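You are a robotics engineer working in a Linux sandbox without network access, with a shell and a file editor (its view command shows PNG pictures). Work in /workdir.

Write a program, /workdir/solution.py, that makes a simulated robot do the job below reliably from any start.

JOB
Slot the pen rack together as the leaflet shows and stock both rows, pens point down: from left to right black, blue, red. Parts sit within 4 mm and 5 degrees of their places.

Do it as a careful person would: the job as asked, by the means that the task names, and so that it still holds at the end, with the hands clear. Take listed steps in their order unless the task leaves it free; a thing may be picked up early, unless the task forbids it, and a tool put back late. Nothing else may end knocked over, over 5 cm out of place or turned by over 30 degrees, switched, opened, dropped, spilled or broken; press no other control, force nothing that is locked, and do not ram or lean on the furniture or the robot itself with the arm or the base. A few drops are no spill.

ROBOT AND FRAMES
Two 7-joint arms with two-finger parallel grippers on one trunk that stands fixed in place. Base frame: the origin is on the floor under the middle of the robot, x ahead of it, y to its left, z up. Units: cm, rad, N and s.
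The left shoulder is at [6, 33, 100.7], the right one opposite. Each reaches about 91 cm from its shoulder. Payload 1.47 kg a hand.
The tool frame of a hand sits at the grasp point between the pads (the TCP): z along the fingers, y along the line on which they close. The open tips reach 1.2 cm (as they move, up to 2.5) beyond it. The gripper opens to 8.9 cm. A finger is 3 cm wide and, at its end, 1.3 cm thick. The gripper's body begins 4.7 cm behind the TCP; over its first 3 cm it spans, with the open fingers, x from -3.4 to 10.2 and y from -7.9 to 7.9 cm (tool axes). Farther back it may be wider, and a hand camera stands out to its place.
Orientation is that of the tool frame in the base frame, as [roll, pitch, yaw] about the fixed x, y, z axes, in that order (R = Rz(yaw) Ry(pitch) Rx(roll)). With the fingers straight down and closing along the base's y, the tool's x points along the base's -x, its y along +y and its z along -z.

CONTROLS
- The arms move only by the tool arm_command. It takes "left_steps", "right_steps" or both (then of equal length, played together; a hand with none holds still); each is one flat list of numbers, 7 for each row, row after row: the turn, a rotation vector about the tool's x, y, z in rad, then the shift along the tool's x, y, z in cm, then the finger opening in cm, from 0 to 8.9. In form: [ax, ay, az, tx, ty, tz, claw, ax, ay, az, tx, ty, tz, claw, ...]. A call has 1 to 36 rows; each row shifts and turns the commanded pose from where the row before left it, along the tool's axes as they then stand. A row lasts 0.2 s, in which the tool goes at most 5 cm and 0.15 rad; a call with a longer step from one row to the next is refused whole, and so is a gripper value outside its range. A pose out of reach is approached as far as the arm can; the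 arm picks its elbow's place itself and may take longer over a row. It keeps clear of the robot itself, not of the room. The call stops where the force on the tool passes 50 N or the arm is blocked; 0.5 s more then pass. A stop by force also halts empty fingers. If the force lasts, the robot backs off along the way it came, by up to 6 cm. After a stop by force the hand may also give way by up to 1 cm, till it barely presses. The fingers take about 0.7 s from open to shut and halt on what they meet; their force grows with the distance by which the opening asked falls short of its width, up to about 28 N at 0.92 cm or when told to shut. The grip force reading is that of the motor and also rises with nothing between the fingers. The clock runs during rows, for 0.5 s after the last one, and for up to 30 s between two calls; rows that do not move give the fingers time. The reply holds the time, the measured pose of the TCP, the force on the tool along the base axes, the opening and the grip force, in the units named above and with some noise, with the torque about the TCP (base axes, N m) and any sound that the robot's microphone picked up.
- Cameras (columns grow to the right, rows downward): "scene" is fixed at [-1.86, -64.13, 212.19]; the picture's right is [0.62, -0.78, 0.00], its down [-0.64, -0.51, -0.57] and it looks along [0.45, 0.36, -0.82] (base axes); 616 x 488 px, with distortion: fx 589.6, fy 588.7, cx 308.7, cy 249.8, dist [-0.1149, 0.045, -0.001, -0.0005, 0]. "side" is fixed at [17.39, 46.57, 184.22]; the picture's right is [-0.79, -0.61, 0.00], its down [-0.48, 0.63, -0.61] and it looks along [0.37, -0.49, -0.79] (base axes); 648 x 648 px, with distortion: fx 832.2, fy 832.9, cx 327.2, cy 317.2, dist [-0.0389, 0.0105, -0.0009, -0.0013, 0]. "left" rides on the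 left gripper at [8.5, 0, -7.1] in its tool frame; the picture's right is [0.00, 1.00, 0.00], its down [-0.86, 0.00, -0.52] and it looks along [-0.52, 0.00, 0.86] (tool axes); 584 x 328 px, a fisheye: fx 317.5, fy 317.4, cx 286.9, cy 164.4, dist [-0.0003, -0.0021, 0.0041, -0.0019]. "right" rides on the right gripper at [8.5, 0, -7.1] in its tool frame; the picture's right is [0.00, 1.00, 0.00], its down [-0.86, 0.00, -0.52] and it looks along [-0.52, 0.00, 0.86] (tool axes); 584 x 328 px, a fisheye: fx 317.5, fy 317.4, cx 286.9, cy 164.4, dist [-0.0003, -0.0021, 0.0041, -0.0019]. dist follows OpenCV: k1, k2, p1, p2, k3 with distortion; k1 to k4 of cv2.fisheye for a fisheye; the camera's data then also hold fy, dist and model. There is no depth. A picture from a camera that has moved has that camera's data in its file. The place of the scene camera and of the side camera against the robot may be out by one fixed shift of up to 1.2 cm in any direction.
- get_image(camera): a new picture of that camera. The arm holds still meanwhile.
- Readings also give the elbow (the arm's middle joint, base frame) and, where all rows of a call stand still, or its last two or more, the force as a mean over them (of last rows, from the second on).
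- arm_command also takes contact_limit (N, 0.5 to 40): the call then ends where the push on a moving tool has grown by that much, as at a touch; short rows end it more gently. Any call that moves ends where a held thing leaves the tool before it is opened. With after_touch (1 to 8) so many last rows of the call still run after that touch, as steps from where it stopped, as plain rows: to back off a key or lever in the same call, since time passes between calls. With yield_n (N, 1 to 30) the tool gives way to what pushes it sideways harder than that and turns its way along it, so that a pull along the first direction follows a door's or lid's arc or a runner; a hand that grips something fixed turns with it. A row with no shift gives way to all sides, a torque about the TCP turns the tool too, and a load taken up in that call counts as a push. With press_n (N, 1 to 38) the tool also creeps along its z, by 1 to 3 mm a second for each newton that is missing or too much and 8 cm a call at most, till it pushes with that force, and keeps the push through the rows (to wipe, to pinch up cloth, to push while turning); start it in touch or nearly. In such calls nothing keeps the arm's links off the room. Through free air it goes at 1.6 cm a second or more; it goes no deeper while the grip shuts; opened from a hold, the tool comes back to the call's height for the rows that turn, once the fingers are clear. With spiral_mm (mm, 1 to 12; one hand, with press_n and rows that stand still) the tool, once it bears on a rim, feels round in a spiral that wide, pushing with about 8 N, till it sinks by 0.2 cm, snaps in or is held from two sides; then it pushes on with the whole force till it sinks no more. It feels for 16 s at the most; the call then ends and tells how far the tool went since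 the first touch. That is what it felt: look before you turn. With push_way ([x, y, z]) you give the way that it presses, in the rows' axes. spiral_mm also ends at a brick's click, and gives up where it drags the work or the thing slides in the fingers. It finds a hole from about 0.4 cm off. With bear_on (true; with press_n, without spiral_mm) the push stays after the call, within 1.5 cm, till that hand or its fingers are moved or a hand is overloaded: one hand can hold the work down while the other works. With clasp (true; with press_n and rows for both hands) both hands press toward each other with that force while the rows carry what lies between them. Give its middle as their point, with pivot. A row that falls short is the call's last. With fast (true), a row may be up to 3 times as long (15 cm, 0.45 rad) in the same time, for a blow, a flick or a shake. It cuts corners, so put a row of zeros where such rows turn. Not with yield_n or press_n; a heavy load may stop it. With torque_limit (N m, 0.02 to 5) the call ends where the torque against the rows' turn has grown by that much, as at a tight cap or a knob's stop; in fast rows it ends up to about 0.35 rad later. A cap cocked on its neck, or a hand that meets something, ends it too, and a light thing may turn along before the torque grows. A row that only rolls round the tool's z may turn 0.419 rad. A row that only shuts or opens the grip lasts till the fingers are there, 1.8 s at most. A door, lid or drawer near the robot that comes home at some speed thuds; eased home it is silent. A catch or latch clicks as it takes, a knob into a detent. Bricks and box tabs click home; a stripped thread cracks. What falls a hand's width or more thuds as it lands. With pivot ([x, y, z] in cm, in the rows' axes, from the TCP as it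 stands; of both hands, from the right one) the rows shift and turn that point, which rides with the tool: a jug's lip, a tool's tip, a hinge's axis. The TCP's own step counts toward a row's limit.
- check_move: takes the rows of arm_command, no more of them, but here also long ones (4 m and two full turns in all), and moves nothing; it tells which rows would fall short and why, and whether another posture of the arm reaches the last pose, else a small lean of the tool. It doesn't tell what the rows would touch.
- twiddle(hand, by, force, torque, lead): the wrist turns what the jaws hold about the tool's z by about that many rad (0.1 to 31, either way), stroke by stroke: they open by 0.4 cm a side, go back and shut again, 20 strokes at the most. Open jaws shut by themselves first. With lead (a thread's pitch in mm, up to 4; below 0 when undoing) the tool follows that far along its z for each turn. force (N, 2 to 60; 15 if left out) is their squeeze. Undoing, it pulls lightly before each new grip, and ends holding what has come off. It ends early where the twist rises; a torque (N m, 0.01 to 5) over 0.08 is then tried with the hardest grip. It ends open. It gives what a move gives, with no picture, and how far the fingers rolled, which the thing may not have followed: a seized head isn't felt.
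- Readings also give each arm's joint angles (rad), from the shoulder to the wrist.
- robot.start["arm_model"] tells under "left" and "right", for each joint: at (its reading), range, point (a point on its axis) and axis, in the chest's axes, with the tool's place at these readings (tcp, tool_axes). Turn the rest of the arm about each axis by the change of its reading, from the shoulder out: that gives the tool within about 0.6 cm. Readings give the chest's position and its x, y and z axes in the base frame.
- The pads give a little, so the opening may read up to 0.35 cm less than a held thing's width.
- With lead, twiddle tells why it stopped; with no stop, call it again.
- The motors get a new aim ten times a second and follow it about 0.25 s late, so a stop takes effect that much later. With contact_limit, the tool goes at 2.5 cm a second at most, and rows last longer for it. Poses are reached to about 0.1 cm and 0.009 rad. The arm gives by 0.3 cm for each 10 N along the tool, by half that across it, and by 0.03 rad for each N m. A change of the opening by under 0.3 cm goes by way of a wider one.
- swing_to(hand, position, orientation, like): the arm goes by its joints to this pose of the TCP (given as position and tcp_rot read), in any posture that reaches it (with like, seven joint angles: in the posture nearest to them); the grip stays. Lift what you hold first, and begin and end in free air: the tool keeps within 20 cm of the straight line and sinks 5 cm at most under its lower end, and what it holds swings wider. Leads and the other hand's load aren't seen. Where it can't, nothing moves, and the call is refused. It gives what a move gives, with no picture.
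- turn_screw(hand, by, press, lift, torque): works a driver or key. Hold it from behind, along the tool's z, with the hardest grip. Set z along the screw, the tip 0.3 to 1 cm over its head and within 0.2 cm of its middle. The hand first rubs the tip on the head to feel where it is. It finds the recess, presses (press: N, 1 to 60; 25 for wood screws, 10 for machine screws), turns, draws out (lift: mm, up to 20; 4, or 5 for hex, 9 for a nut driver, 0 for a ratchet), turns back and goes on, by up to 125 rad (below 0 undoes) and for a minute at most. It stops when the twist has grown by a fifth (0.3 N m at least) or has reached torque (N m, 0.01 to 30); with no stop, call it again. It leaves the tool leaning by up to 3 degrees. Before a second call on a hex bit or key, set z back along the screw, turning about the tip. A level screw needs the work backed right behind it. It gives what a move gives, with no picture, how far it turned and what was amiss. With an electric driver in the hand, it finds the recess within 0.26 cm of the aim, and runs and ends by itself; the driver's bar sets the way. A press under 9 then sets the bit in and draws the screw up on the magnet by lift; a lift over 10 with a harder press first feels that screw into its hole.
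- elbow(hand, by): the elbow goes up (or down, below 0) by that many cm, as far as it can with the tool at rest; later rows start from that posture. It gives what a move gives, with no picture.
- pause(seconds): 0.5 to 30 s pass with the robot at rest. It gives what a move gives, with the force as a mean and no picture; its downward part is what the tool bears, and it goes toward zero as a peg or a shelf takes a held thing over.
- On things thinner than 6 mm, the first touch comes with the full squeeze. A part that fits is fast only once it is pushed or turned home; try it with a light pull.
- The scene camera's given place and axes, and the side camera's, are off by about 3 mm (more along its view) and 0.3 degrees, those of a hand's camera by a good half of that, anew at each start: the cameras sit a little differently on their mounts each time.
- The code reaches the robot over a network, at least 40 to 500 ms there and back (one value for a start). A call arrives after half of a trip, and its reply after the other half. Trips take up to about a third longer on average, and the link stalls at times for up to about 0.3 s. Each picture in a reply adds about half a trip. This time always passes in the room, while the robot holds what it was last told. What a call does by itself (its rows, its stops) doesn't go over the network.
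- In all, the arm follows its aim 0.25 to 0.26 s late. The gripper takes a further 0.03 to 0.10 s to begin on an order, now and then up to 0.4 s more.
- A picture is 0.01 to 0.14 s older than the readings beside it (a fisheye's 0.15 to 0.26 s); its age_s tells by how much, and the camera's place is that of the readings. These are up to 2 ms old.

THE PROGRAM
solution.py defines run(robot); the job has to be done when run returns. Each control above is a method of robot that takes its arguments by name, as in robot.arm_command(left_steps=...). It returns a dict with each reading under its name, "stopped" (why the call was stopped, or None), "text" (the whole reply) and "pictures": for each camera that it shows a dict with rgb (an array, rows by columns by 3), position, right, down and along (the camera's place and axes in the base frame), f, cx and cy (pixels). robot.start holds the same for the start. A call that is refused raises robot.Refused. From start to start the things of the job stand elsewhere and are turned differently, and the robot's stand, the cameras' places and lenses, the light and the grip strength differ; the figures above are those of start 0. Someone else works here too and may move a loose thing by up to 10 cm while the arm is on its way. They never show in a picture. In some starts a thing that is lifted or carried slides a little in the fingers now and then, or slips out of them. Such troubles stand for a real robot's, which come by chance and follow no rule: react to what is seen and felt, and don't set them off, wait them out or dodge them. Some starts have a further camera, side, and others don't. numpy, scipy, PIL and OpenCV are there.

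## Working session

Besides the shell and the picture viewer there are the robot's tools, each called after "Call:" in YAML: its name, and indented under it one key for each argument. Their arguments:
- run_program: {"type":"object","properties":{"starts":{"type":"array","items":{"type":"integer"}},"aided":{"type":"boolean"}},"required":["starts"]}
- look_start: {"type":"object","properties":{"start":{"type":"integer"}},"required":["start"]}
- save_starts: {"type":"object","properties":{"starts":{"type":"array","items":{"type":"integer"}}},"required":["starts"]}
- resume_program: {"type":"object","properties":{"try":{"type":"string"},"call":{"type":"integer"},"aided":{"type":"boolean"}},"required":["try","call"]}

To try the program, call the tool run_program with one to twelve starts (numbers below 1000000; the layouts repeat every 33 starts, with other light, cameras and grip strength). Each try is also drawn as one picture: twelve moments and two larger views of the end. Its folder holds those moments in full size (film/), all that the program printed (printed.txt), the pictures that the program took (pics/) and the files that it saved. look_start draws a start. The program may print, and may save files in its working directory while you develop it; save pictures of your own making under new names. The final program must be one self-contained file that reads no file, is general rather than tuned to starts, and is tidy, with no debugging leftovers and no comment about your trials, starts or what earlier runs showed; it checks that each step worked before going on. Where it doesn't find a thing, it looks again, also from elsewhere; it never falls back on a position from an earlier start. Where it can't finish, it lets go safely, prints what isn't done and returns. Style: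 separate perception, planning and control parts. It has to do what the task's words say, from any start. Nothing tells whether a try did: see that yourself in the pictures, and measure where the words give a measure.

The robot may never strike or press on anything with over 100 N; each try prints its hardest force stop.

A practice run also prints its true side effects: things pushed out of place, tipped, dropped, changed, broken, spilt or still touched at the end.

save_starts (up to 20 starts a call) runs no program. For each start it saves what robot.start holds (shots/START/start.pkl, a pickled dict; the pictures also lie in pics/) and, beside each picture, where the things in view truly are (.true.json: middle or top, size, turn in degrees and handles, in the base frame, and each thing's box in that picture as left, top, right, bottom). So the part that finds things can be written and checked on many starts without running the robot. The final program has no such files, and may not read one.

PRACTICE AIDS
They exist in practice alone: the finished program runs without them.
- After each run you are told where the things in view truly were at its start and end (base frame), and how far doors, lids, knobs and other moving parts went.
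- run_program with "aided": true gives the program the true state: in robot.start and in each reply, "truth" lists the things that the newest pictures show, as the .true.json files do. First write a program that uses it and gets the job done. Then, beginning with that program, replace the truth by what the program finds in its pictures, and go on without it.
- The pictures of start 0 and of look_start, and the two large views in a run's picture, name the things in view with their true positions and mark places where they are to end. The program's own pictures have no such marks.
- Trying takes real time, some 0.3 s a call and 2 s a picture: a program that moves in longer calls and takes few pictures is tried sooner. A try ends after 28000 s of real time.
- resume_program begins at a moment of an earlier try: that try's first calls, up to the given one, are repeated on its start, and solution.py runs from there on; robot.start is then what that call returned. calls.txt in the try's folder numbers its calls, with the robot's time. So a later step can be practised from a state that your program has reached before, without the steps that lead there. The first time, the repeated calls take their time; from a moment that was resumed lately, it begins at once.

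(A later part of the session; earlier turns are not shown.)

```bash
cd /workdir && cat src/50_control.py src/55_arms.py; cat dev/tail.py
```

```text
# ======================================================================
# Control: the hands
# ======================================================================

SHOULDERS = {"left": (6.0, 33.0, 0.0), "right": (6.0, -33.0, 0.0)}      # from the chest
BERTH = 2.0                                  # how far the arms keep off each other, unless they pass a part


class Hand:
    """One arm: its latest readings, the pose last commanded, its camera, and the thing it holds and the seat that is for."""

    def __init__(self, robot, name):
        self.robot, self.name, self.other = robot, name, None
        self.side = 1 if name == "left" else -1
        self.shoulder = np.add(robot.start["chest position"], SHOULDERS[name])
        self.load = self.errand = self.tool = None
        self.reserved = Boxes()              # room that the arm is about to need
        self.berth, self.pictures = BERTH, 0
        self.failures = []                   # tool poses at which a grasp has failed
        self.read(robot.start)
        self.aim, self.opening = self.tool, min(self.gap, WIDE_OPEN)
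        picture = robot.start["pictures"][name]
        self.camera = Camera(picture)
        self.camera_offset = (self.tool @ CAMERA)[:3, 3] - picture["position"]      # pictures against readings

    def read(self, reply):
        tool = pose(Rotation.from_euler("xyz", reply[self.name + "_tcp_rot"]).as_matrix(), reply[self.name + "_position"])
        if self.load is not None:
            self.load.frame = squared(tool @ self.load_in_tool)
        self.tool, self.gap = tool, reply[self.name + "_finger_gap"]
        self.joints, self.elbow = np.array(reply[self.name + "_joint angles"]), np.array(reply[self.name + "_elbow"])

    @property
    def load_in_tool(self):
        return inverse(self.tool) @ self.load.frame

    def call(self, control, **arguments):
        try:
            reply = getattr(self.robot, control)(**arguments)
        except self.robot.Refused as refusal:
            raise Trouble(f"the {self.name} arm refused a move: {refusal}") from None
        self.read(reply)
        self.other.read(reply)
        return reply

    def body(self, sag=0.0):
        """The arm with its load, which may hang lower by the sag."""
        load = self.load and self.load.shape.boxes.placed(self.load_in_tool).swept(-sag * self.tool[2, :3])
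        return Body(self.shoulder, self.gap, load)

    def boxes(self, margin=0.0):
        """The arm and the hand as they stand, without what the hand holds."""
        return Body(self.shoulder, self.gap, margin=margin).boxes(self.tool, self.elbow)

    def let_go(self):
        """Note that the held thing is no longer in the fingers."""
        thing, self.load = self.load, None
        thing.grasp, thing.astray = None, True
        return thing

    def take_hold(self, part, grasp, frame):
        """Note that the fingers have closed on a part that stood at a pose; the pads have centred it between them."""
        offset = as_twist(inverse(self.tool @ grasp.pinch) @ frame @ grasp.tool @ grasp.pinch) * [1, 0, 1, 0, 1, 0]
        part.frame = self.tool @ grasp.pinch @ as_frame(offset) @ inverse(grasp.tool @ grasp.pinch)
        part.carrier, part.grasp, part.astray, self.load = None, grasp, False, part

    def tool_for(self, frame):
        """The tool pose that puts the held thing at a pose."""
        return frame @ inverse(self.load_in_tool)

    def rows(self, poses):
        """The argument that takes the hand from the first pose through the others."""
        twists = [as_twist(inverse(a) @ b) for a, b in zip(poses, poses[1:])]
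        return {self.name + "_steps": [float(value) for twist in twists for value in (*twist[3:], *twist[:3], self.opening)]}

    def can_pass(self, corners):
        return "would fall short" not in self.robot.check_move(**self.rows([self.aim] + corners))["text"]

    def send(self, poses, **options):
        """Play one row to each pose; returns why the arm stopped early, or None."""
        for first in range(0, len(poses), 36):
            path = [self.aim] + poses[first:first + 36]
            stopped, self.aim = self.call("arm_command", **self.rows(path), **options)["stopped"], path[-1]
            if stopped:                      # the commanded pose stays on its line, as far along as the tool got
                along = np.concatenate([line(a, b, 0.02, 0.2) for a, b in zip(path, path[1:])])
                self.aim = min(along, key=lambda frame: gap_between(frame, self.tool) @ np.array([1, 0.02]))
            if self.load is not None and (self.gap < self.load.grasp.width - 0.35 or "left the tool" in (stopped or "")):
                lost = self.let_go()
                raise Trouble(f"the {lost.name} has left the {self.name} hand")
            if stopped:
                return stopped
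        return None

    def through(self, corners, step, degrees=7.5, rests=1):
        """Row poses along straight legs through the corners, resting at each."""
        poses = [self.aim]
        for corner in corners:
            poses += list(line(poses[-1], corner, step, degrees)[1:]) + [corner] * rests
        return poses[1:]

    def go(self, *corners, step=3.0):
        """Move through free air and come to rest."""
        stopped = self.send(self.through(corners, step) + [corners[-1]])
        if stopped:
            raise Trouble(f"the {self.name} arm {stopped}")
        if gap_between(self.tool, self.aim)[0] > 2.0:
            self.aim = self.tool
            raise Trouble(f"the {self.name} arm fell short of its goal")

    def feel(self, *corners, limit=3.0, step=0.15):
        """Move slowly and stop at a touch; returns whether there was one."""
        return bool(self.send(self.through(corners, step, 1.5, rests=0), contact_limit=limit))

    def trim(self, share):
        """Take it that a share of the gap between the commanded and the measured pose will last."""
        miss = as_twist(inverse(self.aim) @ self.tool)
        note('trim', self.tool[:3, 3] - self.aim[:3, 3], np.degrees(self.aim[:3, :3] @ miss[3:]))
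        self.aim = self.aim @ as_frame(share * miss)

    def settle(self, *corners, rounds=1):
        """Creep to a nearby pose; each round averages more of the arm's error away."""
        for done in range(rounds):
            self.go(*corners[-1 if done else 0:], step=0.6)
            self.trim(0.35 if rounds == 1 else 0.8 / (done + 1))

    def grip(self, opening):
        self.opening = opening
        self.send([self.aim])

    def swing(self, target):
        """Go to a pose by the joints, into the elbow-up posture."""
        posture, way = Posture(self.shoulder, target[None]), target[:3, 3] - self.shoulder
        like = [-self.side * math.atan2(way[1], way[0]), 0.3, 0.0, 1.6, -self.side * posture.twist[0], posture.flex[0],
                self.side * posture.roll[0]]
        reply = self.call("swing_to", hand=self.name, position=target[:3, 3].tolist(), like=[float(angle) for angle in like],
                          orientation=Rotation.from_matrix(target[:3, :3]).as_euler("xyz").tolist())
        self.aim = self.tool if reply["stopped"] else target
        if reply["stopped"]:
            raise Trouble(f"the {self.name} arm {reply['stopped']}")

    def look(self):
        picture, self.pictures = self.robot.get_image(camera=self.name)["pictures"][self.name], self.pictures + 1
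        end_on = self.load if self.load is not None and self.load.shape is PEN and self.load.grasp.regular else None
        blocked = [hand.boxes(0.1) for hand in (self, self.other)] + ([] if end_on is None else [end_on.boxes.grown(0.2)])
        return View(self.camera, moved(camera_pose(picture), self.camera_offset), Boxes.joined(blocked), picture["rgb"], end_on)


# ======================================================================
# Control: getting about
# ======================================================================

class Arms:
    """Moves both hands among the things of the scene."""

    def __init__(self, robot, scene):
        self.scene, self.hands = scene, (Hand(robot, "left"), Hand(robot, "right"))
        self.hands[0].other, self.hands[1].other = self.hands[::-1]

    @property
    def loaded(self):
        """The hand that holds a part, or None."""
        return next((hand for hand in self.hands if hand.load is not None), None)

    def nearest(self, thing):
        return min(self.hands, key=lambda hand: np.linalg.norm(thing.middle - hand.shoulder))

    def obstacles(self, hand):
        return Boxes.joined([self.scene.obstacles(hand.load), hand.other.boxes().grown(hand.other.berth), hand.other.reserved])

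    def route(self, hand, goal):
        """A load stays low over the work place, away from the table's edges, and with room under it to slide."""
        obstacles, area = self.obstacles(hand), np.array([stand.middle for stand in self.scene.stands.values()])
        for sag, margins in ((SLIDE, (1.5, 0.8)), (SLIDE / 2, (0.8,)), (0, (0.8, 0.3))) if hand.load else ():
            router, hanging = Router(hand.body(sag), hand.aim, goal, obstacles), hand.tool[2, 3] - hand.load.boxes.lowest
            with contextlib.suppress(Blocked):
                return router.improve(*router.search(margins, area), lambda points: self.scene.risk_at(points - hanging * Z))
            note('no route with sag', sag)
        return Router(hand.body(), hand.aim, goal, obstacles).search((3.0, 1.8, 0.8, 0.3))[0]

    def travel(self, hand, goal):
        route = self.route(hand, goal)
        if not hand.can_pass(route):
            raise Blocked(f"the {hand.name} arm cannot follow its route")
        hand.go(*route, step=4.5 if hand.load is None else 2.5)
        hand.trim(0.7)
        note(hand.name[0], 'travel', len(route), rpy(hand.tool), 'q', hand.joints)

    def above(self, hand, tool, most=SLIDE + 0.8):
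        """The pose as far over a tool pose, up to a limit, as the hand can go straight."""
        steps = np.array([moved(tool, up * Z) for up in np.linspace(0, most, 7)])
        room = hand.body().assess(steps, self.obstacles(hand), 0.3)[0]
        return steps[max(0, np.cumprod(room > min(room[0] - 0.15, 0.3)).sum() - 1)]

    def park(self, hand, yielding=True):
        """Take a hand up and back, and its elbow to the top; if the other arm is in the way, that goes first."""
        home = hand_pose((41, hand.side * 42, 111), 0)
        try:
            if gap_between(hand.aim, home)[0] > 1.0:
                self.travel(hand, home)
        except Blocked:
            if not yielding:
                raise
            self.park(hand.other, False)
            self.travel(hand, home)
        if abs(hand.joints[2]) > 0.3 and hand.load is None:
            hand.swing(home)
            note('swung', hand.joints)

    def wake(self, hand):
        """Bring a hand from wherever it starts to above the table."""
        hand.opening = WIDE_OPEN
        above = moved(hand.aim, max(0, 111 - hand.aim[2, 3]) * Z)
        hand.go(above, pose(above[:3, :3], (50, hand.side * 30, 111)), step=4.5)
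        hand.swing(hand_pose((63, hand.side * 19, 108), 0, 25))

    def withdraw(self, hand):
        """After trouble, take a hand gently straight up until it is clear of everything."""
        if hand.load is None and hand.opening == 0:
            hand.grip(hand.gap + 0.3)
        steps = np.array([moved(hand.aim, up * Z) for up in np.arange(0, 9, 0.5)])
        room = hand.body().assess(steps, self.obstacles(hand), 0.1)[0]
        target = steps[np.minimum(room, 1.0).argmax()]
        if gap_between(hand.aim, target)[0] > 0.1:
            hand.feel(target, limit=8.0, step=0.3)


# ======================================================================
# Control: looking
# ======================================================================

SUSPECT, FOUND = 0.35, 0.55                  # the support that a missing part must have before a close look, and after it
MOST_SEARCHES = 3                            # in vain, for one kind of part


class Eyes:
    """Takes the hands' cameras to where they tell most, and keeps the scene up to date."""

    def __init__(self, arms):
        self.arms, self.scene, self.hands = arms, arms.scene, arms.hands
        self.acquainted, self.sought_in_vain = False, []

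    def overview(self, thorough):
        """Pictures of the whole work place, each time from a little elsewhere; a loaded hand joins in only to be thorough."""
        views = []
        for hand in self.hands:
            if hand.load is not None and not thorough:
                views.append(hand.look())
                continue
            for x, y, azimuth, tilt in ((63, 19, 0, 25), (68, 31, -25, 48)):
                offset = RANDOM.uniform((-3, -1, 0), (1, 3, 3)) * (hand.pictures > 1) + 3 * Z * (hand.load is not None)
                with contextlib.suppress(Blocked):
                    self.arms.travel(hand, hand_pose(((x, y, 108) + offset) * [1, hand.side, 1], hand.side * azimuth, tilt))
                    if hand.load is None and hand.opening < WIDE_OPEN:
                        hand.grip(WIDE_OPEN)
                views.append(hand.look())
        return views

    def inspect(self, hand, things, count=1, known=(), with_mount=False, lowest=91.0, unlike=()):
        """Pictures from where the hand's camera adds most to what the known views tell about the things, away from some other views."""
        targets, views = {thing: Boxes.joined([self.scene.boxes(thing), hand.other.boxes()]) for thing in things}, []
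        for _ in range(count):
            obstacles = self.arms.obstacles(hand)
            options = plan_viewpoints(hand.body(), hand.camera, hand.aim, targets, [*known, *views], obstacles, with_mount, lowest)
            for option in [tool for tool in options if all(gap_between(tool @ CAMERA, view.pose)[0] > 8.0 for view in unlike)][:12]:
                with contextlib.suppress(Blocked):
                    self.arms.travel(hand, option)
                    break
                note('blocked', rpy(option))
            views.append(hand.look())
        return views

    def look_around(self, hands, things, count=2, known=(), **options):
        """Pictures of things by each of some hands in turn, with the other one out of the way."""
        views = []
        for hand in hands:
            self.arms.park(hand.other)
            views += self.inspect(hand, things, count, [*known, *views], **options)
        return views

    def survey(self, thorough):
        """Find out anew how everything stands."""
        views = self.overview(thorough)
        self.scene.survey(views)
        if not self.acquainted:
            self.get_acquainted(views)
        if self.arms.loaded is None:
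            self.verify(self.scene.carried_by(self.scene.base), views)
            self.scene.strike_off([part for part in self.scene.loose() if self.scene.missing(*part.kind) < 0])      # of a wrong colour
            for kind in dict.fromkeys(seat.kind for seat in SEATS):
                while self.scene.missing(*kind) > 0 and self.sought_in_vain.count(kind) < MOST_SEARCHES:
                    if not self.search(kind, views):
                        self.sought_in_vain.append(kind)
                        break

    def get_acquainted(self, views):
        """Find the parts where they are laid out, and how the cameras sit."""
        stores = [self.scene.stands[HOLDER], self.scene.stands[PEN_BLOCK]]
        self.scene.find_plates(views)
        for stand in stores:
            self.scene.take_stock(stand, views)
        close = [view for hand in self.hands for view in self.look_around([hand], [self.scene.base], 3, with_mount=True)]
        self.scene.calibrate(views + close)
        for stand in stores:
            closer = views + self.look_around([self.arms.nearest(stand)], self.scene.carried_by(stand) or [stand], 2, views)
            self.scene.take_stock(stand, closer)
            self.scene.confirm(stand, closer)
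        self.acquainted = True

    def search(self, kind, overview):
        """Look for a missing part from ever more places; a find counts once it has had a close look."""
        fallen = let_fall(kind[0], self.scene.last_known(*kind), self.scene.boxes())
        places, looked_at, close = [Thing(kind[0], fallen, astray=True), *self.scene.stands.values()], [], []
        for _ in range(9):
            views = overview + close[-6:]
            part, support = self.scene.seek(*kind, views, [thing for thing in looked_at[-2:] if thing.astray])
            distances = [np.linalg.norm(part.middle - thing.middle) for thing in looked_at if part is not None and thing.astray]
            if support > FOUND and min(distances[-2:], default=np.inf) < 3.0:
                self.scene.enter(part, views)
                return True
            if support > FOUND or (support > SUSPECT and min(distances, default=np.inf) > 1.0):
                places.insert(0, part)
            if not places:
                break
            looked_at.append(places.pop(0))
            hands = self.hands if looked_at[-1] is self.scene.base else [self.arms.nearest(looked_at[-1])]
            close += self.look_around(hands, looked_at[-1:], 2, views, lowest=94.0)
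        return False

    def verify(self, parts, views):
        """Whether parts sit in the rack, from the top down. One that fails a closer look too is struck off, unless it bears others."""
        amiss = []
        for part in sorted(parts, key=lambda part: -SEATS.index(part.seat)):
            if self.scene.is_home(part, views) or self.scene.bears(part):
                continue
            closer = self.look_around(self.hands, [part], lowest=94.0)
            if self.scene.measure_rack(closer) and not self.scene.is_home(part, closer):
                amiss.append(part.seat)
                part.dislodge()
                self.scene.strike_off([part])
        return amiss


# ---------------------------------------------------------------- development harness
import pickle, time, sys, traceback, os
np.set_printoptions(precision=2, suppress=True, linewidth=170)
class EndOfLog(BaseException): pass
CPU_CAP=globals().get('CPU_CAP',750); CPU0=[0]
class Recorder:
    def __init__(s, robot, replay=None, upto=0):
        s.robot=robot; s.Refused=robot.Refused if robot else type('Refused',(Exception,),{})
        s.old=pickle.load(open(replay,'rb'))[:upto+1] if replay else []
        s.start=s.old[0][2] if s.old else robot.start
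        s.log=[('start',{},s.start)]; s.time=0; s.truth=s.start.get('truth')
    def __getattr__(s,n):
        def f(**k):
            i=len(s.log)
            if s.robot is not None and time.process_time()-CPU0[0]>CPU_CAP: raise EndOfLog('cpu cap')
            if i<len(s.old):
                m,k0,o=s.old[i]
                if m!=n or k0.keys()!=k.keys(): raise EndOfLog(f'replay differs at {i}: {m} {list(k0)} vs {n} {list(k)}')
                if 'refused' in o: s.log.append((n,k,o)); raise s.Refused(o['refused'])
            else:
                if s.robot is None: raise EndOfLog('end')
                try: o=getattr(s.robot,n)(**k)
                except s.Refused as e:
                    s.log.append((n,k,{'refused':str(e)})); raise
            s.log.append((n,k,o)); s.time=o.get('time',s.time)
            if 'truth' in o: s.truth=o['truth']
            return o
        return f
REC=None
NOTES=None
def note(*a):
    print(f'[{len(REC.log)-1} {REC.time:.0f}s]',*a,file=NOTES or sys.stdout,flush=True)
def rpy(F): return np.r_[F[:3,3],Rotation.from_matrix(F[:3,:3]).as_euler('xyz',degrees=True)]
def tw(F): t=as_twist(F); return np.r_[t[:3],np.degrees(t[3:])]
def extra(o): return ' | '.join(l for l in o['text'].split('\n') if not l.startswith(('left_','right_','time','chest','left joints','right joints')))[:400]
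_read=Hand.read
def read(self,reply): _read(self,reply); self.force=np.array(reply[self.name+'_contact_force'])
Hand.read=read
_call=Hand.call
def call(self,control,**k):
    o=_call(self,control,**k); opts={a:b for a,b in k.items() if not a.endswith('_steps') and control=='arm_command'}
    if opts or o.get('stopped') or extra(o) or VERBOSE: note(self.name[0],control[:5],opts,self.tool[:3,3],'F',self.force,'gap',self.gap,extra(o))
    return o
Hand.call=call
_view_init=View.__init__
def view_init(s,camera,given,blocked,rgb=None,blind_to=None):
    _view_init(s,camera,given,blocked,rgb,blind_to); s.rgb=rgb
    if rgb is not None and SEARCHING: SEARCHING[-1].append((s.camera,s.given,s.blocked,rgb))
SEARCHING=[]
View.__init__=view_init
def plain_scene(S):
    def t(x): return dict(name=x.name,frame=x.frame.copy(),carrier=x.carrier and x.carrier.name,place=x.place,colour=x.colour,astray=x.astray,seat=x.seat and x.seat.name)
    return dict(things=[t(x) for x in S.things],gone=[t(x) for x in S.gone],inland=S.inland)
_search=Eyes.search
def search(E,kind,views):
    d=dict(kind=(NAMES[kind[0]],kind[1]),before=plain_scene(E.scene),first=len(views)); r=None; SEARCHING.append([(v.camera,v.given,v.blocked,v.rgb) for v in views])
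    try:
        r=_search(E,kind,views); return r
    finally:
        views=SEARCHING.pop()
        d.update(result=r,after=plain_scene(E.scene),truths={i:o['truth'] for i,(_,_,o) in list(enumerate(REC.log))[-150:] if 'truth' in o and o.get('pictures')},
          start={h.name:{k:v for k,v in REC.start['pictures'][h.name].items() if k!='truth'} for h in E.hands},cams={h.name:(h.camera.error,h.camera.gains) for h in E.hands},
          views=[(next(h.name for h in E.hands if h.camera is c),g,b.frames,b.halves,cv2.imencode('.png',np.asarray(rgb,np.uint8))[1]) for c,g,b,rgb in views])
        pickle.dump(d,open(os.path.join(os.environ.get('DUMP','.'),f'search_{len(REC.log)-1:04d}.pkl'),'wb'))
Eyes.search=search
VERBOSE=False
_run=globals().get('main_run') or run
def run(robot,replay=REPLAY):
    global REC,NOTES
    if robot: NOTES=open('notes.txt','w')
    REC=Recorder(robot,*replay); t=CPU0[0]=time.process_time()
    try: _run(REC)
    except EndOfLog as e: print('ENDOFLOG',e)
    except Exception: traceback.print_exc(file=NOTES or sys.stdout); print(traceback.format_exc()[-300:])
    finally:
        note('cpu',round(time.process_time()-t),'rss',__import__('resource').getrusage(0).ru_maxrss//1024)
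        if robot: pickle.dump(REC.log,open('log.pkl','wb'))
def slant(vector): return math.degrees(math.acos(np.clip(unit(vector)[2], -1, 1)))
def wrap(degrees): return (degrees + 180) % 360 - 180
```

```bash
cd /workdir && python3 dev/build.py && tail -3 solution.py && grep -n "^REPLAY" solution.py && df -h /workdir | tail -1 && du -sh runs
```

```text
        if robot: pickle.dump(REC.log,open('log.pkl','wb'))
def slant(vector): return math.degrees(math.acos(np.clip(unit(vector)[2], -1, 1)))
def wrap(degrees): return (degrees + 180) % 360 - 180
2761:REPLAY=()
/dev/vda        252G  5.2G   77G   7% /
3.4G	runs
```

Call:
run_program:
  starts: [110,111,112,113,114,115,116,117,118,119,120,121]

```text
start 110: the program ran to its end; ended at 910 s after 522 calls; force stops 0; side effects: none; picture: runs/033_start110/film.png
truly, at the start (base frame, cm): side panel middle [62.8, 18.4, 80.8], turned 13.0 degrees; hole plate middle [81.8, -15.9, 75.4], turned -60.0 degrees; side panel middle [67.2, 19.3, 80.8], turned -167.0 degrees; hole plate middle [87.1, -12.8, 75.4], turned -60.0 degrees; header panel middle [71.9, 20.4, 80.8], turned -77.0 degrees; click pen middle [65.5, -22.1, 81.7], turned -79.0 degrees; click pen middle [66.4, -26.1, 81.7], turned -9.0 degrees; click pen middle [67.2, -30.1, 81.7], turned 61.0 degrees; click pen middle [70.1, -20.9, 81.7], turned 131.0 degrees; click pen middle [70.9, -25.2, 81.7], turned -159.0 degrees; click pen middle [71.9, -29.4, 81.7], turned -89.0 degrees; panel holder middle [67.2, 19.3, 75.0], turned -77.0 degrees; pen rack base middle [66.0, -8.0, 76.7], turned -90.0 degrees
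truly, at the end (base frame, cm): side panel middle [65.9, -14.6, 80.8], turned -90.0 degrees; hole plate middle [62.0, -8.0, 80.2], turned -90.0 degrees; side panel middle [65.9, -1.4, 80.8], turned -90.0 degrees; hole plate middle [67.5, -8.1, 83.6], turned -90.0 degrees; header panel middle [70.9, -8.1, 89.0], turned -90.0 degrees; click pen middle [67.8, -11.8, 85.5], turned -75.0 degrees; click pen middle [67.9, -4.6, 85.5], turned 20.0 degrees; click pen middle [67.7, -8.0, 85.5], turned 64.0 degrees; click pen middle [61.6, -8.1, 82.1], turned 156.0 degrees; click pen middle [62.0, -11.9, 82.1], turned -155.0 degrees; click pen middle [61.7, -4.3, 82.1], turned -99.0 degrees; arm sleeve pack middle [38.0, 60.0, 98.1], turned -6.0 degrees; arm sleeve pack middle [22.0, 60.0, 98.1], turned -1.0 degrees; arm sleeve pack middle [6.0, 60.0, 98.1], turned 4.0 degrees
The rack is put together and stocked.

start 111: the program ran to its end; ended at 1044 s after 508 calls; force stops 0; side effects: none; picture: runs/033_start111/film.png
truly, at the start (base frame, cm): side panel middle [57.7, 28.8, 80.8], turned 27.0 degrees; hole plate middle [72.6, 7.3, 75.4], turned -89.0 degrees; side panel middle [61.7, 30.8, 80.8], turned -153.0 degrees; hole plate middle [78.8, 7.5, 75.4], turned -89.0 degrees; header panel middle [66.0, 33.0, 80.8], turned -63.0 degrees; click pen middle [59.8, -15.6, 81.7], turned -64.0 degrees; click pen middle [61.7, -19.2, 81.7], turned 6.0 degrees; click pen middle [63.5, -22.9, 81.7], turned 76.0 degrees; click pen middle [63.9, -13.3, 81.7], turned 146.0 degrees; click pen middle [65.8, -17.2, 81.7], turned -144.0 degrees; click pen middle [67.8, -21.0, 81.7], turned -74.0 degrees; pen rack base middle [61.0, 7.0, 76.7],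 turned -90.0 degrees; panel holder middle [61.7, 30.8, 75.0], turned -63.0 degrees
truly, at the end (base frame, cm): side panel middle [61.0, 0.4, 80.8], turned -90.0 degrees; hole plate middle [62.6, 7.0, 83.6], turned -90.0 degrees; side panel middle [61.0, 13.6, 80.8], turned -90.0 degrees; hole plate middle [57.1, 6.9, 80.2], turned -90.0 degrees; header panel middle [66.0, 6.9, 89.0], turned -90.0 degrees; click pen middle [63.0, 3.1, 85.5], turned -60.0 degrees; click pen middle [57.4, 10.4, 82.1], turned 28.0 degrees; click pen middle [62.5, 7.2, 85.5], turned -23.0 degrees; click pen middle [57.2, 6.8, 82.1], turned 150.0 degrees; click pen middle [57.5, 3.3, 82.1], turned 16.0 degrees; click pen middle [62.8, 10.4, 85.5], turned 143.0 degrees; arm sleeve pack middle [33.0, 75.0, 98.1], turned -6.0 degrees; panel holder middle [61.7, 30.8, 75.0], turned -63.0 degrees
The rack is put together and stocked.

start 112: the program ran to its end; ended at 990 s after 524 calls; force stops 0; side effects: none; picture: runs/033_start112/film.png
truly, at the start (base frame, cm): side panel middle [56.5, 24.1, 80.8], turned -14.0 degrees; hole plate middle [76.0, -7.0, 75.4], turned -88.0 degrees; side panel middle [60.9, 23.0, 80.8], turned 166.0 degrees; hole plate middle [82.2, -6.7, 75.4], turned -88.0 degrees; header panel middle [65.6, 21.8, 80.8], turned -104.0 degrees; click pen middle [60.6, -17.1, 81.7], turned -88.0 degrees; click pen middle [60.8, -21.2, 81.7], turned -18.0 degrees; click pen middle [60.9, -25.3, 81.7], turned 52.0 degrees; click pen middle [65.3, -16.7, 81.7], turned 122.0 degrees; click pen middle [65.4, -21.1, 81.7], turned -168.0 degrees; click pen middle [65.6, -25.4, 81.7], turned -98.0 degrees; pen block middle [63.1, -21.1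, 76.5], turned -88.0 degrees; pen rack base middle [61.0, -3.0, 76.7], turned -90.0 degrees; panel holder middle [60.9, 23.0, 75.0], turned -104.0 degrees; plate rest middle [79.1, -6.9, 74.6], turned -88.0 degrees
truly, at the end (base frame, cm): side panel middle [60.9, -9.6, 80.8], turned -90.0 degrees; hole plate middle [62.6, -3.0, 83.6], turned -90.0 degrees; side panel middle [60.9, 3.6, 80.8], turned -90.0 degrees; hole plate middle [57.0, -3.0, 80.2], turned -90.0 degrees; header panel middle [65.9, -3.0, 89.0], turned -90.0 degrees; click pen middle [63.0, -6.9, 85.5], turned -29.0 degrees; click pen middle [57.3, 0.2, 82.1], turned -23.0 degrees; click pen middle [63.0, -3.3, 85.5], turned -10.0 degrees; click pen middle [57.3, -3.2, 82.1], turned 75.0 degrees; click pen middle [57.1, -6.8, 82.1], turned 145.0 degrees; click pen middle [62.5, 0.7, 85.5], turned 154.0 degrees; arm sleeve pack middle [33.0, 65.0, 98.1], turned -6.0 degrees; arm sleeve pack middle [17.0, 65.0, 98.1], turned -1.0 degrees
The rack is put together and stocked.

start 113: the program ran to its end; ended at 967 s after 525 calls; force stops 0; side effects: none; picture: runs/033_start113/film.png
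truly, at the start (base frame, cm): side panel middle [54.4, 22.4, 80.8], turned 0.0 degrees; hole plate middle [74.8, 7.5, 75.4], turned -98.0 degrees; side panel middle [58.9, 22.4, 80.8], turned -180.0 degrees; hole plate middle [81.0, 6.6, 75.4], turned -98.0 degrees; header panel middle [63.7, 22.4, 80.8], turned -90.0 degrees; click pen middle [63.2, -17.8, 81.7], turned -55.0 degrees; click pen middle [65.7, -21.1, 81.7], turned 15.0 degrees; click pen middle [68.0, -24.5, 81.7], turned 85.0 degrees; click pen middle [67.0, -14.9, 81.7], turned 155.0 degrees; click pen middle [69.4, -18.5, 81.7], turned -135.0 degrees; click pen middle [71.9, -22.0, 81.7], turned -65.0 degrees; panel holder middle [58.9, 22.4, 75.0], turned -90.0 degrees; pen rack base middle [61.0, 2.0, 76.7], turned -90.0 degrees; plate rest middle [77.9, 7.0, 74.6], turned -98.0 degrees
truly, at the end (base frame, cm): side panel middle [60.9, 8.6, 80.8], turned -90.0 degrees; hole plate middle [62.6, 2.0, 83.6], turned -90.0 degrees; side panel middle [61.0, -4.6, 80.8], turned -90.0 degrees; hole plate middle [57.0, 2.0, 80.2], turned -90.0 degrees; header panel middle [66.0, 2.0, 89.0], turned -90.0 degrees; click pen middle [63.0, -1.9, 85.5], turned -29.0 degrees; click pen middle [57.2, 5.4, 82.1], turned 9.0 degrees; click pen middle [63.0, 1.6, 85.5], turned -8.0 degrees; click pen middle [57.0, 1.8, 82.1], turned 164.0 degrees; click pen middle [57.1, -1.4, 82.1], turned 69.0 degrees; click pen middle [62.6, 5.5, 85.5], turned -116.0 degrees; panel holder middle [58.9, 22.4, 75.0], turned -90.0 degrees
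The rack is put together and stocked.

start 114: the program ran to its end; ended at 997 s after 537 calls; force stops 0; side effects: none; picture: runs/033_start114/film.png
truly, at the start (base frame, cm): side panel middle [57.8, 22.2, 80.8], turned 27.0 degrees; hole plate middle [74.2, -0.2, 75.4], turned -93.0 degrees; side panel middle [61.9, 24.3, 80.8], turned -153.0 degrees; hole plate middle [80.4, -0.5, 75.4], turned -93.0 degrees; header panel middle [66.2, 26.5, 80.8], turned -63.0 degrees; click pen middle [60.3, -18.6, 81.7], turned -78.0 degrees; click pen middle [61.3, -22.6, 81.7], turned -8.0 degrees; click pen middle [62.2, -26.6, 81.7], turned 62.0 degrees; click pen middle [64.9, -17.3, 81.7], turned 132.0 degrees; click pen middle [65.8, -21.6, 81.7], turned -158.0 degrees; click pen middle [66.8, -25.8, 81.7], turned -88.0 degrees; arm sleeve pack middle [33.0, 70.0, 98.1], turned -6.0 degrees; arm sleeve pack middle [17.0, 70.0, 98.1], turned -1.0 degrees; arm sleeve pack middle [1.0, 70.0, 98.1], turned 4.0 degrees; date bag middle [31.0, 70.6, 65.4], turned 3.0 degrees
truly, at the end (base frame, cm): side panel middle [61.0, -4.6, 80.8], turned -90.0 degrees; hole plate middle [62.7, 2.0, 83.6], turned -90.0 degrees; side panel middle [61.0, 8.6, 80.8], turned -90.0 degrees; hole plate middle [57.1, 2.0, 80.2], turned -90.0 degrees; header panel middle [66.0, 1.9, 89.0], turned -90.0 degrees; click pen middle [63.1, -1.9, 85.5], turned -29.0 degrees; click pen middle [57.5, 5.3, 82.1], turned -7.0 degrees; click pen middle [63.0, 1.7, 85.5], turned -24.0 degrees; click pen middle [56.7, 1.8, 82.1], turned 150.0 degrees; click pen middle [57.1, -1.5, 82.1], turned 115.0 degrees; click pen middle [62.9, 5.4, 85.5], turned 143.0 degrees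; arm sleeve pack middle [33.0, 70.0, 98.1], turned -6.0 degrees; arm sleeve pack middle [17.0, 70.0, 98.1], turned -1.0 degrees
The rack is put together and stocked.

start 115: the program ran to its end; ended at 1205 s after 537 calls; force stops 0; side effects: none; picture: runs/033_start115/film.png
truly, at the start (base frame, cm): side panel middle [65.2, 15.8, 80.8], turned -3.0 degrees; hole plate middle [72.5, -4.7, 75.4], turned -90.0 degrees; side panel middle [69.7, 15.6, 80.8], turned 177.0 degrees; hole plate middle [78.7, -4.7, 75.4], turned -90.0 degrees; header panel middle [74.6, 15.3, 80.8], turned -93.0 degrees; click pen middle [58.6, -23.3, 81.7], turned -70.0 degrees; click pen middle [60.2, -27.1, 81.7], turned 0.0 degrees; click pen middle [61.6, -30.9, 81.7], turned 70.0 degrees; click pen middle [63.0, -21.4, 81.7], turned 140.0 degrees; click pen middle [64.4, -25.5, 81.7], turned -150.0 degrees; click pen middle [66.0, -29.5, 81.7], turned -80.0 degrees; arm sleeve pack middle [33.0, 60.0, 98.1], turned -6.0 degrees; arm sleeve pack middle [17.0, 60.0, 98.1], turned -1.0 degrees; date bag middle [31.0, 60.6, 65.4], turned 3.0 degrees
truly, at the end (base frame, cm): side panel middle [60.9, -14.6, 80.8], turned -90.0 degrees; hole plate middle [62.6, -8.0, 83.6], turned -90.0 degrees; side panel middle [60.9, -1.4, 80.8], turned -90.0 degrees; hole plate middle [57.0, -8.0, 80.2], turned -90.0 degrees; header panel middle [65.9, -8.0, 89.0], turned -90.0 degrees; click pen middle [62.7, -11.7, 85.5], turned -75.0 degrees; click pen middle [57.3, -4.8, 82.1], turned -34.0 degrees; click pen middle [62.7, -7.7, 85.5], turned 155.0 degrees; click pen middle [56.9, -8.0, 82.1], turned 166.0 degrees; click pen middle [57.1, -11.8, 82.1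], turned 160.0 degrees; click pen middle [62.6, -4.4, 85.5], turned 153.0 degrees; arm sleeve pack middle [33.0, 60.0, 98.1], turned -6.0 degrees; arm sleeve pack middle [17.0, 60.0, 98.1], turned -1.0 degrees; pen block middle [62.2, -26.3, 76.5], turned -70.0 degrees
The rack is put together and stocked.

start 116: the program ran to its end; ended at 1062 s after 534 calls; force stops 0; side effects: none; picture: runs/033_start116/film.png
truly, at the start (base frame, cm): side panel middle [52.4, 39.1, 80.8], turned 4.0 degrees; hole plate middle [73.4, 14.3, 75.4], turned -84.0 degrees; side panel middle [56.9, 39.4, 80.8], turned -176.0 degrees; hole plate middle [79.6, 14.9, 75.4], turned -84.0 degrees; header panel middle [61.8, 39.7, 80.8], turned -86.0 degrees; click pen middle [54.1, -7.1, 81.7], turned -71.0 degrees; click pen middle [55.5, -11.0, 81.7], turned -1.0 degrees; click pen middle [56.7, -14.9, 81.7], turned 69.0 degrees; click pen middle [58.5, -5.4, 81.7], turned 139.0 degrees; click pen middle [59.8, -9.5, 81.7], turned -151.0 degrees; click pen middle [61.3, -13.6, 81.7], turned -81.0 degrees; panel holder middle [56.9, 39.4, 75.0], turned -86.0 degrees; pen rack base middle [61.0, 12.0, 76.7], turned -90.0 degrees; plate rest middle [76.5, 14.6, 74.6], turned -84.0 degrees
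truly, at the end (base frame, cm): side panel middle [61.0, 5.4, 80.8], turned -90.0 degrees; hole plate middle [62.7, 11.9, 83.6], turned -90.0 degrees; side panel middle [61.0, 18.6, 80.8], turned -90.0 degrees; hole plate middle [57.0, 11.9, 80.2], turned -90.0 degrees; header panel middle [66.0, 12.0, 89.0], turned -90.0 degrees; click pen middle [63.1, 8.0, 85.5], turned -28.0 degrees; click pen middle [57.2, 15.7, 82.1], turned 28.0 degrees; click pen middle [63.0, 11.6, 85.5], turned -25.0 degrees; click pen middle [56.7, 11.7, 82.1], turned 150.0 degrees; click pen middle [57.4, 8.1, 82.1], turned 49.0 degrees; click pen middle [62.9, 15.4, 85.5], turned 147.0 degrees; panel holder middle [56.9, 39.4, 75.0], turned -86.0 degrees; arm sleeve pack middle [33.0, 80.0, 98.1], turned -6.0 degrees
The rack is put together and stocked.

start 117: the program ran to its end; ended at 984 s after 546 calls; force stops 0; side effects: none; picture: runs/033_start117/film.png
truly, at the start (base frame, cm): side panel middle [62.9, 25.8, 80.8], turned 25.0 degrees; hole plate middle [76.4, -3.3, 75.4], turned -83.0 degrees; side panel middle [67.0, 27.7, 80.8], turned -155.0 degrees; hole plate middle [82.5, -2.5, 75.4], turned -83.0 degrees; header panel middle [71.4, 29.8, 80.8], turned -65.0 degrees; click pen middle [61.1, -11.7, 81.7], turned -89.0 degrees; click pen middle [61.3, -15.8, 81.7], turned -19.0 degrees; click pen middle [61.4, -19.8, 81.7], turned 51.0 degrees; click pen middle [65.8, -11.3, 81.7], turned 121.0 degrees; click pen middle [65.9, -15.6, 81.7], turned -169.0 degrees; click pen middle [66.1, -19.9, 81.7], turned -99.0 degrees; panel holder middle [67.0, 27.7, 75.0], turned -65.0 degrees; pen rack base middle [61.0, 2.0, 76.7], turned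 -90.0 degrees
truly, at the end (base frame, cm): side panel middle [61.0, -4.6, 80.8], turned -90.0 degrees; hole plate middle [57.0, 2.0, 80.2], turned -89.0 degrees; side panel middle [60.9, 8.6, 80.8], turned -90.0 degrees; hole plate middle [62.6, 2.0, 83.6], turned -89.0 degrees; header panel middle [66.0, 2.1, 89.0], turned -90.0 degrees; click pen middle [57.1, -1.6, 82.1], turned 41.0 degrees; click pen middle [57.2, 5.5, 82.1], turned -20.0 degrees; click pen middle [62.8, 2.0, 85.5], turned -11.0 degrees; click pen middle [57.4, 1.7, 82.1], turned -15.0 degrees; click pen middle [62.9, -1.8, 85.5], turned 85.0 degrees; click pen middle [62.2, 5.3, 85.5], turned 152.0 degrees; arm sleeve pack middle [33.0, 70.0, 98.1], turned -6.0 degrees; arm sleeve pack middle [17.0, 70.0, 98.1], turned -1.0 degrees
The rack is put together and stocked.

start 118: the program ran to its end; ended at 1072 s after 514 calls; force stops 0; side effects: none; picture: runs/033_start118/film.png
truly, at the start (base frame, cm): side panel middle [62.5, 17.9, 80.8], turned 5.0 degrees; hole plate middle [74.7, -2.6, 75.4], turned -100.0 degrees; side panel middle [67.0, 18.3, 80.8], turned -175.0 degrees; hole plate middle [80.8, -3.7, 75.4], turned -100.0 degrees; header panel middle [71.9, 18.8, 80.8], turned -85.0 degrees; click pen middle [63.0, -19.1, 81.7], turned -81.0 degrees; click pen middle [63.7, -23.2, 81.7], turned -11.0 degrees; click pen middle [64.3, -27.2, 81.7], turned 59.0 degrees; click pen middle [67.6, -18.2, 81.7], turned 129.0 degrees; click pen middle [68.2, -22.5, 81.7], turned -161.0 degrees; click pen middle [69.0, -26.7, 81.7], turned -91.0 degrees; arm sleeve pack middle [33.0, 65.0, 98.1], turned -6.0 degrees; date bag middle [31.0, 65.6, 65.4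], turned 3.0 degrees
truly, at the end (base frame, cm): side panel middle [60.9, -9.6, 80.8], turned -90.0 degrees; hole plate middle [62.6, -3.0, 83.6], turned -90.0 degrees; side panel middle [60.9, 3.6, 80.8], turned -90.0 degrees; hole plate middle [57.0, -3.1, 80.2], turned -90.0 degrees; header panel middle [65.9, -3.0, 89.0], turned -90.0 degrees; click pen middle [62.8, -6.8, 85.5], turned -75.0 degrees; click pen middle [56.8, 0.8, 82.1], turned -21.0 degrees; click pen middle [63.0, -3.3, 85.5], turned -10.0 degrees; click pen middle [57.3, -3.3, 82.1], turned 30.0 degrees; click pen middle [57.0, -6.9, 82.1], turned 115.0 degrees; click pen middle [62.6, 0.5, 85.5], turned 161.0 degrees; arm sleeve pack middle [33.0, 65.0, 98.1], turned -6.0 degrees
The rack is put together and stocked.

start 119: the program ran to its end; ended at 1080 s after 548 calls; force stops 0; side effects: none; picture: runs/033_start119/film.png
truly, at the start (base frame, cm): side panel middle [55.6, 27.6, 80.8], turned 2.0 degrees; hole plate middle [76.0, 9.8, 75.4], turned -102.0 degrees; side panel middle [60.1, 27.7, 80.8], turned -178.0 degrees; hole plate middle [82.0, 8.5, 75.4], turned -102.0 degrees; header panel middle [65.0, 27.9, 80.8], turned -88.0 degrees; click pen middle [65.2, -9.6, 81.7], turned -81.0 degrees; click pen middle [66.0, -13.6, 81.7], turned -11.0 degrees; click pen middle [66.6, -17.6, 81.7], turned 59.0 degrees; click pen middle [69.9, -8.6, 81.7], turned 129.0 degrees; click pen middle [70.5, -12.9, 81.7], turned -161.0 degrees; click pen middle [71.3, -17.1, 81.7], turned -91.0 degrees; panel holder middle [60.1, 27.7, 75.0], turned -88.0 degrees; pen rack base middle [61.0, 7.0, 76.7], turned -90.0 degrees
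truly, at the end (base frame, cm): side panel middle [60.8, 13.6, 80.8], turned -90.0 degrees; hole plate middle [62.6, 7.0, 83.6], turned -89.0 degrees; side panel middle [61.0, 0.4, 80.8], turned -90.0 degrees; hole plate middle [57.0, 6.9, 80.2], turned -89.0 degrees; header panel middle [66.0, 6.9, 89.0], turned -89.0 degrees; click pen middle [63.1, 3.1, 85.5], turned -35.0 degrees; click pen middle [57.0, 10.5, 82.1], turned -30.0 degrees; click pen middle [63.0, 6.7, 85.5], turned -10.0 degrees; click pen middle [57.2, 6.9, 82.1], turned 31.0 degrees; click pen middle [57.1, 3.0, 82.1], turned -154.0 degrees; click pen middle [62.6, 10.6, 85.5], turned -115.0 degrees; arm sleeve pack middle [33.0, 75.0, 98.1], turned -6.0 degrees; arm sleeve pack middle [17.0, 75.0, 98.1], turned -1.0 degrees; panel holder middle [60.1, 27.7, 75.0], turned -88.0 degrees
The rack is put together and stocked.

start 120: the program ran to its end; ended at 1027 s after 570 calls; force stops 0; side effects: none; picture: runs/033_start120/film.png
truly, at the start (base frame, cm): side panel middle [63.0, 26.0, 80.8], turned -37.0 degrees; hole plate middle [80.1, -1.4, 75.4], turned -89.0 degrees; side panel middle [66.6, 23.3, 80.8], turned 143.0 degrees; hole plate middle [86.3, -1.4, 75.4], turned -89.0 degrees; header panel middle [70.5, 20.3, 80.8], turned -127.0 degrees; click pen middle [68.6, -21.2, 81.7], turned -93.0 degrees; click pen middle [68.5, -25.3, 81.7], turned -23.0 degrees; click pen middle [68.3, -29.3, 81.7], turned 47.0 degrees; click pen middle [73.3, -21.1, 81.7], turned 117.0 degrees; click pen middle [73.1, -25.5, 81.7], turned -173.0 degrees; click pen middle [73.0, -29.8, 81.7], turned -103.0 degrees; arm sleeve pack middle [38.0, 65.0, 98.1],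 turned -6.0 degrees; arm sleeve pack middle [22.0, 65.0, 98.1], turned -1.0 degrees; date bag middle [36.0, 65.6, 65.4], turned 3.0 degrees
truly, at the end (base frame, cm): side panel middle [66.0, -9.6, 80.8], turned -90.0 degrees; hole plate middle [67.7, -3.0, 83.6], turned -90.0 degrees; side panel middle [66.0, 3.6, 80.8], turned -90.0 degrees; hole plate middle [62.1, -3.0, 80.2], turned -90.0 degrees; header panel middle [71.0, -3.0, 89.0], turned -90.0 degrees; click pen middle [68.0, -7.0, 85.5], turned -73.0 degrees; click pen middle [62.4, 0.2, 82.1], turned -46.0 degrees; click pen middle [67.9, -3.3, 85.5], turned -11.0 degrees; click pen middle [62.4, -2.6, 82.1], turned 75.0 degrees; click pen middle [62.5, -6.8, 82.1], turned 47.0 degrees; click pen middle [67.4, 0.2, 85.5], turned -116.0 degrees; arm sleeve pack middle [38.0, 65.0, 97.6]; arm sleeve pack middle [22.0, 64.9, 97.6]
Trouble: the left arm stopped in row 20 (left hand): the arm was blocked (forearm on something outside); the commanded pose is now the measured one.
Trouble: the left arm stopped in row 14 (left hand): the arm was blocked; the commanded pose is now the measured one.
The rack is put together and stocked.

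start 121: the program ran to its end; ended at 382 s after 169 calls; force stops 0; side effects: none; picture: runs/033_start121/film.png
truly, at the start (base frame, cm): side panel middle [65.6, 28.5, 80.8], turned 21.0 degrees; hole plate middle [77.9, 4.2, 75.4], turned -92.0 degrees; side panel middle [69.8, 30.1, 80.8], turned -159.0 degrees; hole plate middle [84.1, 3.9, 75.4], turned -92.0 degrees; header panel middle [74.3, 31.9, 80.8], turned -69.0 degrees; click pen middle [59.3, -5.6, 81.7], turned -93.0 degrees; click pen middle [59.2, -9.7, 81.7], turned -23.0 degrees; click pen middle [59.0, -13.7, 81.7], turned 47.0 degrees; click pen middle [64.0, -5.5, 81.7], turned 117.0 degrees; click pen middle [63.7, -9.9, 81.7], turned -173.0 degrees; click pen middle [63.6, -14.2, 81.7], turned -103.0 degrees; pen block middle [61.5, -9.7, 76.5], turned -93.0 degrees; pen rack base middle [66.0, 7.0, 76.7], turned -90.0 degrees
truly, at the end (base frame, cm): side panel middle [65.6, 28.5, 80.8], turned 21.0 degrees; hole plate middle [84.4, 44.0, 74.2], turned -110.0 degrees; side panel middle [69.8, 30.1, 80.8], turned -159.0 degrees; hole plate middle [66.9, 56.5, 74.2], turned -10.0 degrees; header panel middle [74.3, 31.9, 80.8], turned -69.0 degrees; click pen middle [59.3, -5.6, 81.7], turned -93.0 degrees; click pen middle [59.2, -9.7, 81.7], turned -23.0 degrees; click pen middle [59.0, -13.7, 81.7], turned 47.0 degrees; click pen middle [64.0, -5.5, 81.7], turned 117.0 degrees; click pen middle [63.7, -9.9, 81.7], turned -173.0 degrees; click pen middle [63.6, -14.2, 81.7], turned -103.0 degrees; panel holder middle [69.8, 30.1, 75.0], turned -69.0 degrees; plate rest middle [81.0, 4.1, 74.6], turned -92.0 degrees; pen rack base middle [66.0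, 7.0, 76.7], turned -90.0 degrees
Trouble: there is no free way for the arm.
Trouble: there is no free way for the arm.
Trouble: there is no free way for the arm.
Trouble: there is no free way for the arm.
Trouble: there is no free way for the arm.
Trouble: there is no free way for the arm.
Trouble: there is no free way for the arm.
Not in place: left side panel, right side panel, front hole plate, back hole plate, header, black pen of the back row, blue pen of the back row, red pen of the back row, black pen of the front row, blue pen of the front row, red pen of the front row.
```

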